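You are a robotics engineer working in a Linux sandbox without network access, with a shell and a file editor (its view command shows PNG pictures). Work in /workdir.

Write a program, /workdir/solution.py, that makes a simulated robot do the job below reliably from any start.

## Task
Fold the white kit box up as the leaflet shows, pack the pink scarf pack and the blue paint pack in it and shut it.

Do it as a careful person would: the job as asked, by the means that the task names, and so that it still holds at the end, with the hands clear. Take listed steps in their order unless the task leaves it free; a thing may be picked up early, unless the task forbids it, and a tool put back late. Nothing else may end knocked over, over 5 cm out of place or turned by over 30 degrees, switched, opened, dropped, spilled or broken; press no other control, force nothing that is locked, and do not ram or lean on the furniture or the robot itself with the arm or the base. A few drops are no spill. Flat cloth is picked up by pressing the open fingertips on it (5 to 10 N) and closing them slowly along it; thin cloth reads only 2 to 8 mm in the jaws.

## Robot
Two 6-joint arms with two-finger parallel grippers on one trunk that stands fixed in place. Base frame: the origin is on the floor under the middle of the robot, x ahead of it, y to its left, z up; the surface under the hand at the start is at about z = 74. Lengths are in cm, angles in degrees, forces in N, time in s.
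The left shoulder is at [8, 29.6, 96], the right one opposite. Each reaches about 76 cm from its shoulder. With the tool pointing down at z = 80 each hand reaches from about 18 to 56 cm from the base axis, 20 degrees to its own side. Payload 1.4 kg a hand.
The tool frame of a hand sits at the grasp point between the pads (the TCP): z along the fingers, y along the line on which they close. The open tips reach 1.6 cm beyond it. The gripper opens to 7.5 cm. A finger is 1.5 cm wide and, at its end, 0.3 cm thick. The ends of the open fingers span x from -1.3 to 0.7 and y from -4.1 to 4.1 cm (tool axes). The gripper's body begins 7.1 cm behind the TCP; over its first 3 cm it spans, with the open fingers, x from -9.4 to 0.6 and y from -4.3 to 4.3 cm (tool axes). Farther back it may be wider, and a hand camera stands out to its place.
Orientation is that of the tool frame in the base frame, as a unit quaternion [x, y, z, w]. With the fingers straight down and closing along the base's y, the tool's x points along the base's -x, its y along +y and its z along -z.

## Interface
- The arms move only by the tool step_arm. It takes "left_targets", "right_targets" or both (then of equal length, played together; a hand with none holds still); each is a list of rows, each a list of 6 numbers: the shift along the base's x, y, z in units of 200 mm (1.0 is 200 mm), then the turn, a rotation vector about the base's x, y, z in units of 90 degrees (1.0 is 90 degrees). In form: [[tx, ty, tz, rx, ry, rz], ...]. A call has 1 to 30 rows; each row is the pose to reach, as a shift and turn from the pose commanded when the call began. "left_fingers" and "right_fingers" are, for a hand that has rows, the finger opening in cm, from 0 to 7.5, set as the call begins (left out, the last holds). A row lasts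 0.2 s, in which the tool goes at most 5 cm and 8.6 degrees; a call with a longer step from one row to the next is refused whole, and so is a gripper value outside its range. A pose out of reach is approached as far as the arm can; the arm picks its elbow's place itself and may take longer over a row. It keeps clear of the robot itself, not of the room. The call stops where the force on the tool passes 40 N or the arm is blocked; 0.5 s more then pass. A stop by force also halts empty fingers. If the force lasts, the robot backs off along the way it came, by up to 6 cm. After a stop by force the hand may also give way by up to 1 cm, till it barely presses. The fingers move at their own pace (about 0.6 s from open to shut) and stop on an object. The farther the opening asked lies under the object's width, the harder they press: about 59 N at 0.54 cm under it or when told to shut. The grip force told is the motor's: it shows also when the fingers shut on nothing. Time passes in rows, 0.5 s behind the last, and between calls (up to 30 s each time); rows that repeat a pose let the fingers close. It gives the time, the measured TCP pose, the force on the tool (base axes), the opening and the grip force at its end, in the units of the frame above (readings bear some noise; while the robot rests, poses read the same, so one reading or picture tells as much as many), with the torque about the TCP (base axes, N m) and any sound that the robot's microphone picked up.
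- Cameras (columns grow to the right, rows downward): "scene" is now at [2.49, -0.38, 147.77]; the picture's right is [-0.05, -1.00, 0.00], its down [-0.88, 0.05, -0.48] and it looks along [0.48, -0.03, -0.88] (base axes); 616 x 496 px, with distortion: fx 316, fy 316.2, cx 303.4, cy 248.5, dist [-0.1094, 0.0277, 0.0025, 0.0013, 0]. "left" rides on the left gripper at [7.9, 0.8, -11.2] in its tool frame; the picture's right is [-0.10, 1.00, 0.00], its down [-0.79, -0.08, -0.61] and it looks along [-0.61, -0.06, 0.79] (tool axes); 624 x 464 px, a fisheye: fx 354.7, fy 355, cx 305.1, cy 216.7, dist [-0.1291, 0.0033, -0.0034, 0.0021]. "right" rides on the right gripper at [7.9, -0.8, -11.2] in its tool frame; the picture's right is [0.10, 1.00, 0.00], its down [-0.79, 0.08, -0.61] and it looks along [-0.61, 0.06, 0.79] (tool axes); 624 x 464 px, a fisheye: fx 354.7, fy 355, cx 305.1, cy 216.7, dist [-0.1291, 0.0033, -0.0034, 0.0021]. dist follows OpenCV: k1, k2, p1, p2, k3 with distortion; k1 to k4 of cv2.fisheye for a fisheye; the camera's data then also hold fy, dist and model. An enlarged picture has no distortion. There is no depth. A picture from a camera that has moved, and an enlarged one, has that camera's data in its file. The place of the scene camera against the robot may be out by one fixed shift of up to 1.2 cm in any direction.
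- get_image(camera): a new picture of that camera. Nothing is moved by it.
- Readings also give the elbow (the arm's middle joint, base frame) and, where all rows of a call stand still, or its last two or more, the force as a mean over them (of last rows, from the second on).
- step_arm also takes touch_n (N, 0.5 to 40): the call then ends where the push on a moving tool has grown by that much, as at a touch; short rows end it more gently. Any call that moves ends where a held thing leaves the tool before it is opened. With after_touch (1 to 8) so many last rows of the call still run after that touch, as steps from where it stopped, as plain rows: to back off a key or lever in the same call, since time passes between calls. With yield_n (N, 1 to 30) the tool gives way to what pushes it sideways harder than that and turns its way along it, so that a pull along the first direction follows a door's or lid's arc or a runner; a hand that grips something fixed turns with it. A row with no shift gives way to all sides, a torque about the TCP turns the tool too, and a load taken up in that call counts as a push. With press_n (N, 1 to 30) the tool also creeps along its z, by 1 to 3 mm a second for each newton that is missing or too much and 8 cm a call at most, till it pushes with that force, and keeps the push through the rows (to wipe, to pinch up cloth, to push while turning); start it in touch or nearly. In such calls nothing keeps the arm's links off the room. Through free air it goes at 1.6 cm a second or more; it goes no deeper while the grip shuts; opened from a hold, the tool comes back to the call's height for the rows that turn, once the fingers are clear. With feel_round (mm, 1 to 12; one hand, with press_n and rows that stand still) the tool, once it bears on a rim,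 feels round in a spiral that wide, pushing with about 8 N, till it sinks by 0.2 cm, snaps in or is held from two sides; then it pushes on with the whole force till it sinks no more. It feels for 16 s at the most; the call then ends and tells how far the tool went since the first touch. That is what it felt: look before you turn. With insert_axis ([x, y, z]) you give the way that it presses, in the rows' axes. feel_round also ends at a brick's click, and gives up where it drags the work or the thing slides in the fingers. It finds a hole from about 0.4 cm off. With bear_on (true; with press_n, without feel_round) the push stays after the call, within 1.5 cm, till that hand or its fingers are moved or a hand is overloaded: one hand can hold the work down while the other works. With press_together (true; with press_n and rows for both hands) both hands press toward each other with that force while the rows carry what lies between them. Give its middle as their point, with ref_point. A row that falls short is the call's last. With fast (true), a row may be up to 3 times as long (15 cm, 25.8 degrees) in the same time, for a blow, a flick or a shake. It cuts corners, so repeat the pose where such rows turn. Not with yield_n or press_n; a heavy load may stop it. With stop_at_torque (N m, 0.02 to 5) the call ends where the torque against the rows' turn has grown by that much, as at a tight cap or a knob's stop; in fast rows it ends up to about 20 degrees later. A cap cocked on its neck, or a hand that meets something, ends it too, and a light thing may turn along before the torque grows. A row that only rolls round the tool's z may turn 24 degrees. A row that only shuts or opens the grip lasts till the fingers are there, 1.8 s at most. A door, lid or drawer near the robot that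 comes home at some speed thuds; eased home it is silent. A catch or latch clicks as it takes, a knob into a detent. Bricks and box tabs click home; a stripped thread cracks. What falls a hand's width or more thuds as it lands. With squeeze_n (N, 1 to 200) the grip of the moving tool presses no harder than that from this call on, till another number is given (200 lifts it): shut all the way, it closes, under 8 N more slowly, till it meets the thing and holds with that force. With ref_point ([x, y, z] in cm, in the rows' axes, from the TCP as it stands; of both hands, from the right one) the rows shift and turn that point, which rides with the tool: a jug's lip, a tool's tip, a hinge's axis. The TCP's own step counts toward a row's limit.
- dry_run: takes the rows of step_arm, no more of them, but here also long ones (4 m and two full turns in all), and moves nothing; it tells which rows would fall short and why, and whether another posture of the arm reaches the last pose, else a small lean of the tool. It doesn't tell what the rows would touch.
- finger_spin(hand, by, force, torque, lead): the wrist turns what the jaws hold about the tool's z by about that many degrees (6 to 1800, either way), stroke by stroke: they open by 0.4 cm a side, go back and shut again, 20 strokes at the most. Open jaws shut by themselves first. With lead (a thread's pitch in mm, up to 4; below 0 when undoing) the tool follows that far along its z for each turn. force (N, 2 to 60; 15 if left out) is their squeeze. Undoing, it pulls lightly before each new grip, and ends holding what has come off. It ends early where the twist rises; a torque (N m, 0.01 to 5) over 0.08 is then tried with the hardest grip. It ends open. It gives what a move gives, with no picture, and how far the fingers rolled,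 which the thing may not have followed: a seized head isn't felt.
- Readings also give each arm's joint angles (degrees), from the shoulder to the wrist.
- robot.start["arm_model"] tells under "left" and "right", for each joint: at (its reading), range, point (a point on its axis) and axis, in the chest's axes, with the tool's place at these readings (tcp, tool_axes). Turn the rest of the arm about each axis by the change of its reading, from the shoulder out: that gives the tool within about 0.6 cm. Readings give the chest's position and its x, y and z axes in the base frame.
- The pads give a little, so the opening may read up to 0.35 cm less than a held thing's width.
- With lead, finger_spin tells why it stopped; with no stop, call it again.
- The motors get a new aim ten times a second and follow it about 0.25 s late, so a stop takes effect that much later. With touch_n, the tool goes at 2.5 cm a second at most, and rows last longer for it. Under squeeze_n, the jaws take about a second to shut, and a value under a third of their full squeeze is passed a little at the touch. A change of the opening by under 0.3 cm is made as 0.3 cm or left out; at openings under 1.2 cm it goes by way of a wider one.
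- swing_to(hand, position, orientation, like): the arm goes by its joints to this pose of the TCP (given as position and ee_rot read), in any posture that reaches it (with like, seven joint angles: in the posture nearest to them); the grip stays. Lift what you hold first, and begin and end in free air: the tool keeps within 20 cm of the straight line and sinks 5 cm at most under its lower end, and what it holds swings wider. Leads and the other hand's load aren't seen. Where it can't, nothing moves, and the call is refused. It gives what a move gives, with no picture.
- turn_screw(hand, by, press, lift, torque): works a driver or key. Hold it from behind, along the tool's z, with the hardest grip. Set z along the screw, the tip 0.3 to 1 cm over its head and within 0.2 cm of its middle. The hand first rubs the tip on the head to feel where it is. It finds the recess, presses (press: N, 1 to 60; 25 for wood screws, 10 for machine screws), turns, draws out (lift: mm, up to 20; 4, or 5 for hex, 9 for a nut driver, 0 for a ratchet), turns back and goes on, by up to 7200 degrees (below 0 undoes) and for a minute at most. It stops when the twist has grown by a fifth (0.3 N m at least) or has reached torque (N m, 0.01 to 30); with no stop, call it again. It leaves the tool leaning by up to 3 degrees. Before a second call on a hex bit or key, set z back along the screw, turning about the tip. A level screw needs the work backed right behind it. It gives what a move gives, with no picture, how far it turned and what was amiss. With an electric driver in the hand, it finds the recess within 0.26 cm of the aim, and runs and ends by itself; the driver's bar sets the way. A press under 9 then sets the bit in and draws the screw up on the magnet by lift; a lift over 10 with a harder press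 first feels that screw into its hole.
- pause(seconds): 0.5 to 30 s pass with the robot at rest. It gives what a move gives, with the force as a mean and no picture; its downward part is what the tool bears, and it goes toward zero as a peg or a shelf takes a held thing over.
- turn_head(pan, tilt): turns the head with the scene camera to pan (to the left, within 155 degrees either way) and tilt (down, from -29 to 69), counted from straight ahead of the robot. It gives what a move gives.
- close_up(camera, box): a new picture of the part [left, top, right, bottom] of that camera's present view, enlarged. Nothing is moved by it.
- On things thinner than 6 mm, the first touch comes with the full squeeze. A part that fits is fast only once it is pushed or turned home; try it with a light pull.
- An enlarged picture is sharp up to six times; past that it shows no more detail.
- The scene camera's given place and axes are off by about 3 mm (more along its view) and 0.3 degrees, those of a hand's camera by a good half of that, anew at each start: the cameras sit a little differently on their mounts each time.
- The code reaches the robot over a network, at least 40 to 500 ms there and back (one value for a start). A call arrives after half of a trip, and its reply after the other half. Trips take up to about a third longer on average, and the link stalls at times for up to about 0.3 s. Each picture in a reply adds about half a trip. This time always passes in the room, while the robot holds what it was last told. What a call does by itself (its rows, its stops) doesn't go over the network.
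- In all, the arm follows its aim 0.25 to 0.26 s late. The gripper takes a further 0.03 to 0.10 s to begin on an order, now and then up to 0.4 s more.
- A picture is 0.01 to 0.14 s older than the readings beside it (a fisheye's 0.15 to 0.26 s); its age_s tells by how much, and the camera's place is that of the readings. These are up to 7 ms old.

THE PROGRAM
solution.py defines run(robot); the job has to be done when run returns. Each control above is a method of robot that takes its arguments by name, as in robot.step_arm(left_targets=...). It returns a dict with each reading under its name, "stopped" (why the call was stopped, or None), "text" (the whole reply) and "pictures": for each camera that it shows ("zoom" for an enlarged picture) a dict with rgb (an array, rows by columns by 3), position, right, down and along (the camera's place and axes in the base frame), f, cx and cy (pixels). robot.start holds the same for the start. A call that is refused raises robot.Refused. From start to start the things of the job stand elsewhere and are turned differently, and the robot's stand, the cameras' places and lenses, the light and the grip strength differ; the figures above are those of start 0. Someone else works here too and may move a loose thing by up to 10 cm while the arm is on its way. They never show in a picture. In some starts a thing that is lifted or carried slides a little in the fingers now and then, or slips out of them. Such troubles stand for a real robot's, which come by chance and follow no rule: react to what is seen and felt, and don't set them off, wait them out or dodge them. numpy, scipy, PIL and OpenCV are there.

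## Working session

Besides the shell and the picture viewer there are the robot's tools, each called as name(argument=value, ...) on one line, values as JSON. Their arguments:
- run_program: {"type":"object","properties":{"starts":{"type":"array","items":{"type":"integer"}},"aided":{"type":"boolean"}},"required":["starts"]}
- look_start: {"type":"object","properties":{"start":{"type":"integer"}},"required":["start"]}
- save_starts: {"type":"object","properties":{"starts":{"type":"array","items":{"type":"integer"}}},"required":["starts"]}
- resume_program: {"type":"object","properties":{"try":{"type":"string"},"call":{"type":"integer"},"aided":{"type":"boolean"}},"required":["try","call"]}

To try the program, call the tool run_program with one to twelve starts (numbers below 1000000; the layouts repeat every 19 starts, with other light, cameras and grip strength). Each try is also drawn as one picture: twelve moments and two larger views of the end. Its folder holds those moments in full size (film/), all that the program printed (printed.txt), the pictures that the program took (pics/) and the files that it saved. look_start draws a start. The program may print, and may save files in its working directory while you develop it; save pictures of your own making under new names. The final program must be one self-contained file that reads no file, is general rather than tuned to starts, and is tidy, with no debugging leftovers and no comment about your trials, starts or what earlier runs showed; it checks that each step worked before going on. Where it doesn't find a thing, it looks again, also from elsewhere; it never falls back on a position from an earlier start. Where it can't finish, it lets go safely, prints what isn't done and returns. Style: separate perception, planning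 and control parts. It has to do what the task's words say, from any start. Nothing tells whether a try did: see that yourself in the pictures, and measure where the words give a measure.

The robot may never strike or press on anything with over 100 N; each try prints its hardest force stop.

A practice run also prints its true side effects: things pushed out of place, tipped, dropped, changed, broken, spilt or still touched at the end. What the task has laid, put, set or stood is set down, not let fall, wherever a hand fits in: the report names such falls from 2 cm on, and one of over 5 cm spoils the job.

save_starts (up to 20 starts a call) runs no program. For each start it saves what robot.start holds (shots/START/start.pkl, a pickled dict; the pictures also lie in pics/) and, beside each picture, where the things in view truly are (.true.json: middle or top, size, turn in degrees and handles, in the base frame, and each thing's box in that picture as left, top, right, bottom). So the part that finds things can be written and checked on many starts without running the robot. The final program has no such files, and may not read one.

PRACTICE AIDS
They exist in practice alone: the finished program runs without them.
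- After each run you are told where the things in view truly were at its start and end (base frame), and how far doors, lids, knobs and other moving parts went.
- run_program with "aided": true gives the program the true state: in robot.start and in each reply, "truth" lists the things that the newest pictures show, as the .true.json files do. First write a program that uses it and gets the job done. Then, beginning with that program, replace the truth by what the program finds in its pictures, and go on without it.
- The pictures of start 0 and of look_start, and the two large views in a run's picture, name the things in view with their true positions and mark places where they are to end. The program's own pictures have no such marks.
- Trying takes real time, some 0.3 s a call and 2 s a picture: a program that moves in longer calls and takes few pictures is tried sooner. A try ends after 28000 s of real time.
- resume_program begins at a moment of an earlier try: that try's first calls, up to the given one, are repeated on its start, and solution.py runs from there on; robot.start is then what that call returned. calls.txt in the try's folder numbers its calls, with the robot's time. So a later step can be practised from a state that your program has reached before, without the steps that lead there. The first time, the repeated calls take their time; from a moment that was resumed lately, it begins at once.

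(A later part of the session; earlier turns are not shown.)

resume_program(try="098_start45", call=630, aided=true)

```text
start 45: the program ran to its end; ended at 1326 s after 92 calls; force stops 0; side effects: none; picture: runs/102_start45/film.png
truly, at the start (base frame, cm): white kit box middle [36.0, -9.8, 74.1], turned 112.0 degrees; pink scarf pack middle [51.8, 14.3, 75.0], turned 13.0 degrees; white kit box inside top [35.9, -9.9, 74.3], turned 112.0 degrees; blue paint pack middle [72.9, 7.3, 74.9], turned -24.0 degrees; white kit box right front ear middle [41.8, 4.6, 74.1], turned to -0.0 degrees (shut 90.0, open 0.0); white kit box back wall middle [26.1, -13.9, 74.1], turned to -0.0 degrees (shut 90.0, open 0.0); white kit box right back ear middle [21.9, -3.5, 74.1], turned to 0.0 degrees (shut 90.0, open 0.0); white kit box right side middle [31.8, 0.6, 74.1], turned to 0.0 degrees (shut 90.0, open 0.0); white kit box lid middle [16.6, -17.7, 74.1], turned to 0.0 degrees (shut 90.0, open 0.0); white kit box right lid wing middle [12.5, -8.4, 74.1], turned to 0.0 degrees (shut 90.0, open 0.0); white kit box left back ear middle [30.4, -24.2, 74.1], turned to 0.0 degrees (shut 90.0, open 0.0); white kit box left side middle [40.3, -20.2, 74.1], turned to -0.0 degrees (shut 90.0, open 0.0); white kit box left lid wing middle [20.2, -27.3, 74.1], turned to 0.0 degrees (shut 90.0, open 0.0); white kit box front wall middle [46.0, -5.8, 74.1], turned to -0.0 degrees (shut 90.0, open 0.0); white kit box wall top middle [48.6, -4.7, 74.1], turned to -0.0 degrees (shut 90.0, open 0.0); white kit box inner wall middle [51.3, -3.6, 74.1], turned to -0.0 degrees (shut 90.0, open 0.0)
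truly, at the end (base frame, cm): white kit box middle [30.9, -9.5, 74.1], turned 162.0 degrees; pink scarf pack middle [51.8, 14.3, 75.0], turned 13.0 degrees; white kit box inside top [30.9, -9.7, 74.3], turned 162.0 degrees; blue paint pack middle [72.9, 7.3, 74.9], turned -24.0 degrees; white kit box left lid wing middle [33.9, -32.9, 74.2], turned to 0.2 degrees (shut 90.0, open 0.0); white kit box lid flap middle [21.2, -38.6, 74.1], turned to 0.0 degrees (shut 90.0, open 0.0); white kit box lid middle [24.3, -29.3, 74.2], turned to -0.1 degrees (shut 90.0, open 0.0); white kit box left back ear middle [34.2, -19.0, 77.0], turned to 85.6 degrees (shut 90.0, open 0.0); white kit box right lid wing middle [14.6, -26.4, 74.2], turned to 0.7 degrees (shut 90.0, open 0.0); white kit box back wall middle [27.5, -19.7, 74.2], turned to 0.1 degrees (shut 90.0, open 0.0); white kit box right back ear middle [22.8, -15.2, 76.9], turned to 86.8 degrees (shut 90.0, open 0.0); white kit box left side middle [39.4, -12.3, 76.7], turned to 83.7 degrees (shut 90.0, open 0.0); kit box leaflet middle [60.0, -30.3, 87.3], turned -129.0 degrees; white kit box right side middle [22.6, -6.7, 76.7], turned to 86.6 degrees (shut 90.0, open 0.0); white kit box wall top middle [34.5, 1.3, 78.5], turned to 28.9 degrees (shut 90.0, open 0.0); white kit box left front ear middle [39.2, -3.8, 77.0], turned to 86.0 degrees (shut 90.0, open 0.0)
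truly, parts that move: white kit box right front ear turns from 90 (shut) to 0 (open) degrees: -0 at the start, -0 to 90 on the way, 84.7 at the end; white kit box back wall turns from 90 (shut) to 0 (open) degrees: -0 at the start, -0 to 0.1 on the way, 0.1 at the end; white kit box right back ear turns from 90 (shut) to 0 (open) degrees: 0 at the start, 0 to 86.9 on the way, 86.8 at the end; white kit box right side turns from 90 (shut) to 0 (open) degrees: 0 at the start, 0 to 88 on the way, 86.6 at the end; white kit box lid turns from 90 (shut) to 0 (open) degrees: 0 at the start, -0.2 to 0 on the way, -0.1 at the end; white kit box right lid wing turns from 90 (shut) to 0 (open) degrees: 0 at the start, 0 to 0.8 on the way, 0.7 at the end; white kit box left back ear turns from 90 (shut) to 0 (open) degrees: 0 at the start, 0 to 85.7 on the way, 85.6 at the end; white kit box left side turns from 90 (shut) to 0 (open) degrees: -0 at the start, -0 to 87.9 on the way, 83.7 at the end
i
```

```bash
cd /workdir && python3 tools/lg.py 102 | cut -c1-200; sed -n '/> roll/,$p' runs/102_start45/log.txt | cut -c1-140 | sed -n 22,38p
```

```text
== 102_start45
=> @(30 -9 72) FW=52 WT=44/21 RS=87 RFE=93/85 RBE=87 LS=87/84 LFE=92/86 LBE=86
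632 roll front wall over L e22 c0 f1 p0 | hold (-2 2) e16 c6 !! the tabs have not clicked => WT=60/29
677 roll front wall over L e22 c6 f1 p0 | hold (-2 2) e17 c6 !! the tabs have not clicked => WT=60/29 !! dev stop. Not done: roll the front wall over, press the front wall's
      [654] l (7.2 1.8 1.0)(8.1 1.8 1.0) F (-3 -6 0) box (-0.2 -0.5 0.1) 0 
      [655] l (6.5 1.7 1.0)(8.2 1.7 1.0) F (0 1 2) box (-0.2 -0.5 0.1) 0 IW=115 WT=54
      [656] l (6.8 1.9 2.8)(8.3 1.9 2.8) F (-4 -7 -4) box (-0.2 -0.5 0.1) 0 IW=116 WT=49
      [657] l (7.2 1.9 2.8)(8.2 1.9 2.8) F (-0 3 -0) box (-0.2 -0.5 0.1) 0 IW=121 WT=56
      [658] l (7.3 1.9 2.8)(8.2 1.9 2.8) F (-1 -2 -0) box (-0.2 -0.5 0.1) 0 WT=58
      [659] l (7.3 1.9 2.8)(8.1 1.9 2.8) F (-3 -4 0) box (-0.2 -0.5 0.1) 0 
      [660] l (7.3 2.0 2.8)(8.2 2.0 2.8) F (3 6 -0) box (-0.2 -0.5 0.1) 0 
      [661] l (7.5 1.8 2.7)(8.3 1.8 2.7) F (-2 1 8) box (-0.2 -0.5 0.1) 0 
      [662] l (7.5 1.8 2.7)(8.3 1.8 2.7) F (-4 -1 14) box (-0.2 -0.5 0.1) 0 WT=60
      [663] l (7.5 1.8 2.6)(8.3 1.8 2.7) F (-1 1 18) box (-0.2 -0.5 0.1) 0 
      [664] l (7.6 1.8 2.6)(8.4 1.8 2.6) F (-3 1 23) box (-0.2 -0.5 0.1) 0 
      [665] l (7.6 1.9 2.5)(8.4 1.9 2.5) F (-2 1 26) box (-0.2 -0.5 0.1) 0 IW=120
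      [666] l (7.2 2.0 2.8)(8.0 2.0 2.8) F (1 2 2) box (-0.2 -0.5 0.1) 0 
      [667] l (5.0 1.8 3.0)(10.0 1.8 3.0) F (0 2 0) box (-0.2 -0.5 0.1) 0 FW=86 IW=97 WT=41
      [668] l (5.1 1.9 8.8)(10.1 1.9 8.8) F (2 7 -1) box (-0.2 -0.5 0.1) 0 FW=52 IW=82 LFE=86 LS=84 RFE=85 WT=29
   PRINT roll the front wall over: the tabs have not clicked; looking again
      [669] l (5.0 1.7 8.9)(9.9 1.7 8.8) F (-1 -1 1) box (-0.2 -0.5 0.1) 0 
```

```bash
cd /workdir && ls && wc -l src/* && cat tools/build.py && ls runs 2>/dev/null | tail -5
```

```text
__pycache__
lib0.py
lib1.py
lib2.py
ops1.py
ops2.py
pics
runs
shots
solution.py
src
start0
tools
   465 src/1_model.py
   448 src/2_perception.py
   278 src/3_planning.py
   361 src/4_control.py
  1148 src/5_steps.py
  2700 total
#!/usr/bin/env python3
"""build.py final | dev [key=value ...] [resume=TRY:CALL] [extra=file]"""
import sys,glob,pickle,base64,py_compile
text=''.join(open(f).read() for f in sorted(glob.glob('/workdir/src/[0-9]_*.py')))
if sys.argv[1]=='dev':
    cfg={}
    for a in sys.argv[2:]:
        k,v=a.split('=',1);cfg[k]=int(v) if v.isdigit() else v
    if 'resume' in cfg:
        t,n=cfg.pop('resume').split(':');S=pickle.load(open(f'/workdir/runs/{t}/states.pkl','rb'))
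        assert int(n) in S,list(S);cfg['state']=base64.b64encode(pickle.dumps(S[int(n)])).decode()
    extra=open(cfg.pop('extra')).read() if 'extra' in cfg else ''
    text+=f'\nCONFIG = {cfg!r}\n'+open('/workdir/tools/overlay.py').read()+extra
open('/workdir/solution.py','w').write(text);py_compile.compile('/workdir/solution.py',doraise=True)
098_start45
099_start45
100_start45
101_start45
102_start45
```

```bash
cd /workdir && cp -r src /tmp/src_102 && python3 tools/build.py dev && cat tools/overlay.py | head -120
```

```text
# ---- development overlay
import pickle, time, traceback, base64
np.set_printoptions(precision=2, suppress=True, linewidth=200)
LOG = []
def log(*a):
    LOG.append(' '.join(str(x) for x in a))
    open('log.txt', 'a').write(LOG[-1] + '\n')
TRUE = {}
def tname(n): return n.replace('white kit box ', '').replace('lid flap', 'flap').replace('lid wing', 'wing')
def short(n): return ''.join(w[0] for w in n.split()).upper()
def fmt(x, n=1): return '(' + ' '.join(f'{v:.{n}f}' for v in x) + ')'
def note(reply):
    for t in reply.get('truth') or []:
        TRUE[tname(t['name'])] = dict(t, call=DEV['n'])
DEV = dict(n=0, t=time.time(), old={}, job=None, trace=False)
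_call = Arms.call
def call(self, control, **k):
    r = _call(self, control, **k); DEV['n'] += 1; note(r)
    if r.get('stopped'): log(f"   [{DEV['n']}] STOP", r['stopped'][:70])
    for l in r['text'].splitlines():
        if l.startswith('heard') or 'out of reach' in l: log(f"   [{DEV['n']}] !!", l[:100])
    if control in ('step_arm', 'swing_to') and DEV['trace'] and self.scene.box:
        for h in SIGN:
            if h + '_targets' in k and len(k[h + '_targets']) < 20 or k.get('hand') == h:
                b = self.scene.box; p = self.pose(h); q = self.joints(h); qc = inverse(h, *DEV['cmd'][h]) if 'cmd' in DEV else q
                w = self.opening(h); t = [b.local(p.point + s * w / 2 * p.axes[:, 1]) for s in (-1, 1)]
                A = {n: v['now'] for n, v in sorted(TRUE.items()) if 'now' in v}
                ch = {n: v for n, v in A.items() if abs(v - DEV['old'].get(n, 0)) > 1.5}; DEV['old'].update(ch)
                tb = TRUE.get('white kit box')
                log(f"      [{DEV['n']}] {h[0]}", fmt(t[0]) + fmt(t[1]) if w > .6 else fmt((t[0] + t[1]) / 2) + f'w{w:.2f}',
                    'F', fmt(np.array(r[h + '_contact_force']) @ b.axes, 0),
                    'box ' + fmt(b.local(np.array(tb['centre']))) + f" {wrap(tb['yaw'] - 90 - b.yaw):.0f}" if tb else '',
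                    ' '.join(f'{short(n)}={v:.0f}' for n, v in ch.items()))
    return r
Arms.call = call
def report(job, tag):
    b = job.scene.box; tb = TRUE.get('white kit box'); s = f"[{DEV['n']}] {time.time() - DEV['t']:.0f}s {tag}: at {fmt([b.x, b.y, b.yaw])}"
    if tb: s += f" err {fmt([b.x - tb['centre'][0], b.y - tb['centre'][1], wrap(b.yaw + 90 - tb['yaw'])])}"
    for n in NAMES[1:]:
        t = TRUE.get(n, {}).get('now'); key = 'rep' + n; old = DEV.get(key, (0, 0))
        if abs(b[n] - old[0]) > 2.5 or t is not None and (abs(t - old[1]) > 2.5 or abs(t - b[n]) > 6 and TRUE[n]['call'] > DEV['n'] - 2):
            s += f" {short(n)}={b[n]:.0f}" + (f"/{t:.0f}" if t is not None else ''); DEV[key] = (b[n], t or 0)
    log(s)
def dump(job):
    s = job.scene; P = lambda p: (p.x, p.y, p.yaw)
    return dict(n=DEV['n'], box=(*P(s.box), s.box.angles), table=s.table, leaflet=s.leaflet and P(s.leaflet), locked=s.locked,
                packs={n: (*P(p), p.floor) for n, p in s.packs.items()}, packed={n: (*P(p), p.floor) for n, p in s.packed.items()},
                errors={h: vars(e) for h, e in s.errors.items()}, correction=job.eyes.correction, white=job.eyes.white,
                heard=job.arms.heard, tries=dict(job.tries), true=dict(TRUE))
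def restore(job, d):
    s = job.scene; s.box = Box(*d['box']); s.table = d['table']; s.leaflet = d['leaflet'] and Leaflet(*d['leaflet']); s.locked = d['locked']
    s.packs = {n: Pack(n, *v) for n, v in d['packs'].items()}; s.packed = {n: Pack(n, *v) for n, v in d['packed'].items()}
    for h in SIGN: vars(s.errors[h]).update(d['errors'][h])
    job.eyes.correction, job.eyes.white, job.arms.heard = d['correction'], d['white'], d['heard']
    job.arms.parked = dict.fromkeys(SIGN, True); DEV['n'] = d['n']; TRUE.update(d['true'])
STATES = {}
def save(job):
    STATES[DEV['n']] = pickle.loads(pickle.dumps(dump(job))); pickle.dump(STATES, open('states.pkl', 'wb'))
_attempt = Job.attempt
def attempt(self, step, way):
    save(self)
    if CONFIG.get('stop') and CONFIG['stop'] in str(step) or sum(self.tries.values()) > CONFIG.get('steps', 999): raise Trouble('dev stop')
    s = getattr(way, 'straddle', None)
    info = {k: v for k, v in vars(way).items() if k in ('flip', 'pitch', 'lead', 'v', 'grasp')}
    if s: info = dict(flip=s.flip, pitch=s.pitch, at=fmt(s.origin[:2]))
    if len(way.path): info = dict(to=fmt(way.path[-1]), grip=fmt(way.poses[0].point), w=way.opening)
    h = (way.helpers or [None])[0]
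    log(f"[{DEV['n']}] {time.time() - DEV['t']:.0f}s > {step} {way.hand} e{way.ease:.0f} c{way.cost:.0f}", ' '.join(f'{k}={v}' for k, v in info.items()),
        (f"| {vars(h.fork)}" if hasattr(h, 'fork') else f"| hold {fmt(h.poses[0].point[:2], 0)}") + f' e{h.ease:.0f} c{h.cost:.0f}' + ''.join(f' press {fmt(g.poses[0].point[:2])} z{fmt(g.poses[0].axes[:, 2])} x{fmt(g.poses[0].axes[:, 0])} e{g.ease:.0f} c{g.cost:.0f}' for g in way.helpers[1:]) if h else '')
    DEV['trace'] = True
    try: _attempt(self, step, way)
    finally: DEV['trace'] = False
    report(self, '   =')
    if CONFIG.get('cheat'):
        s = self.scene
        s.box = s.box.folded({n: TRUE[n]['now'] for n in NAMES[1:] if n in TRUE and not (s.locked and n in LOCKED)})
Job.attempt = attempt
LOOKS = []
_look = Eyes.look
def look(self, box, doubts=()):
    zoom, views = self.zoom, []
    self.zoom = lambda *a, **k: views.append(zoom(*a, **k)) or views[-1]
    try: _look(self, box, doubts)
    finally:
        del self.zoom
        b = self.scene.box
        LOOKS.append(dict(n=DEV['n'], hashes=[int(v.picture['rgb'].sum()) for v in views], before=(box.x, box.y, box.yaw, box.angles), doubts=doubts,
                          after=(b.x, b.y, b.yaw, b.angles), true=dict(TRUE), arms=views[-1].arms, correction=self.correction,
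                          white=self.white['scene'], locked=self.scene.locked))
        pickle.dump(LOOKS, open('looks.pkl', 'wb'))
Eyes.look = look
_prepare = Job.prepare
def prepare(self):
    DEV['job'] = self
    if CONFIG.get('state'):
        restore(self, pickle.loads(base64.b64decode(CONFIG['state']))); self.eyes.whole()
        if CONFIG.get('look'): self.eyes.look(self.scene.box)
    else: _prepare(self)
    report(self, 'prepared'); s = self.scene
    for n, p in [('leaflet', s.leaflet)] + list(s.packs.items()):
        t = next((v for k, v in TRUE.items() if n in k), None)
        log('  ', n, p and fmt([p.x, p.y, p.yaw]), t and (t.get('centre'), t.get('yaw')))
Job.prepare = prepare
_look_round = Eyes.look_round
def look_round(self):
    s = self.scene; old = dict(s.packs, leaflet=s.leaflet); _look_round(self)
    for n, p in dict(s.packs, leaflet=s.leaflet).items():
        t = next((v for k, v in TRUE.items() if n in k), None); o = old.get(n)
        if o and p and np.hypot(p.x - o.x, p.y - o.y) > 1.2: log('   MOVED', n[:4], fmt([o.x, o.y], 0), fmt([p.x, p.y], 0), t and fmt(t['centre'][:2], 0))
Eyes.look_round = look_round
_fit_arm = fit_arm
def fit_arm(hand, sightings):
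    e, m = _fit_arm(hand, sightings)
    if len(sightings) > 7: log('   cal', hand, len(sightings), 'misfit', fmt(m), 'off', fmt(e.offset), 'shift', fmt(e.shift, 2))
    return e, m
def print(*a): log('   PRINT', *a)
_run = run
def run(robot):
```

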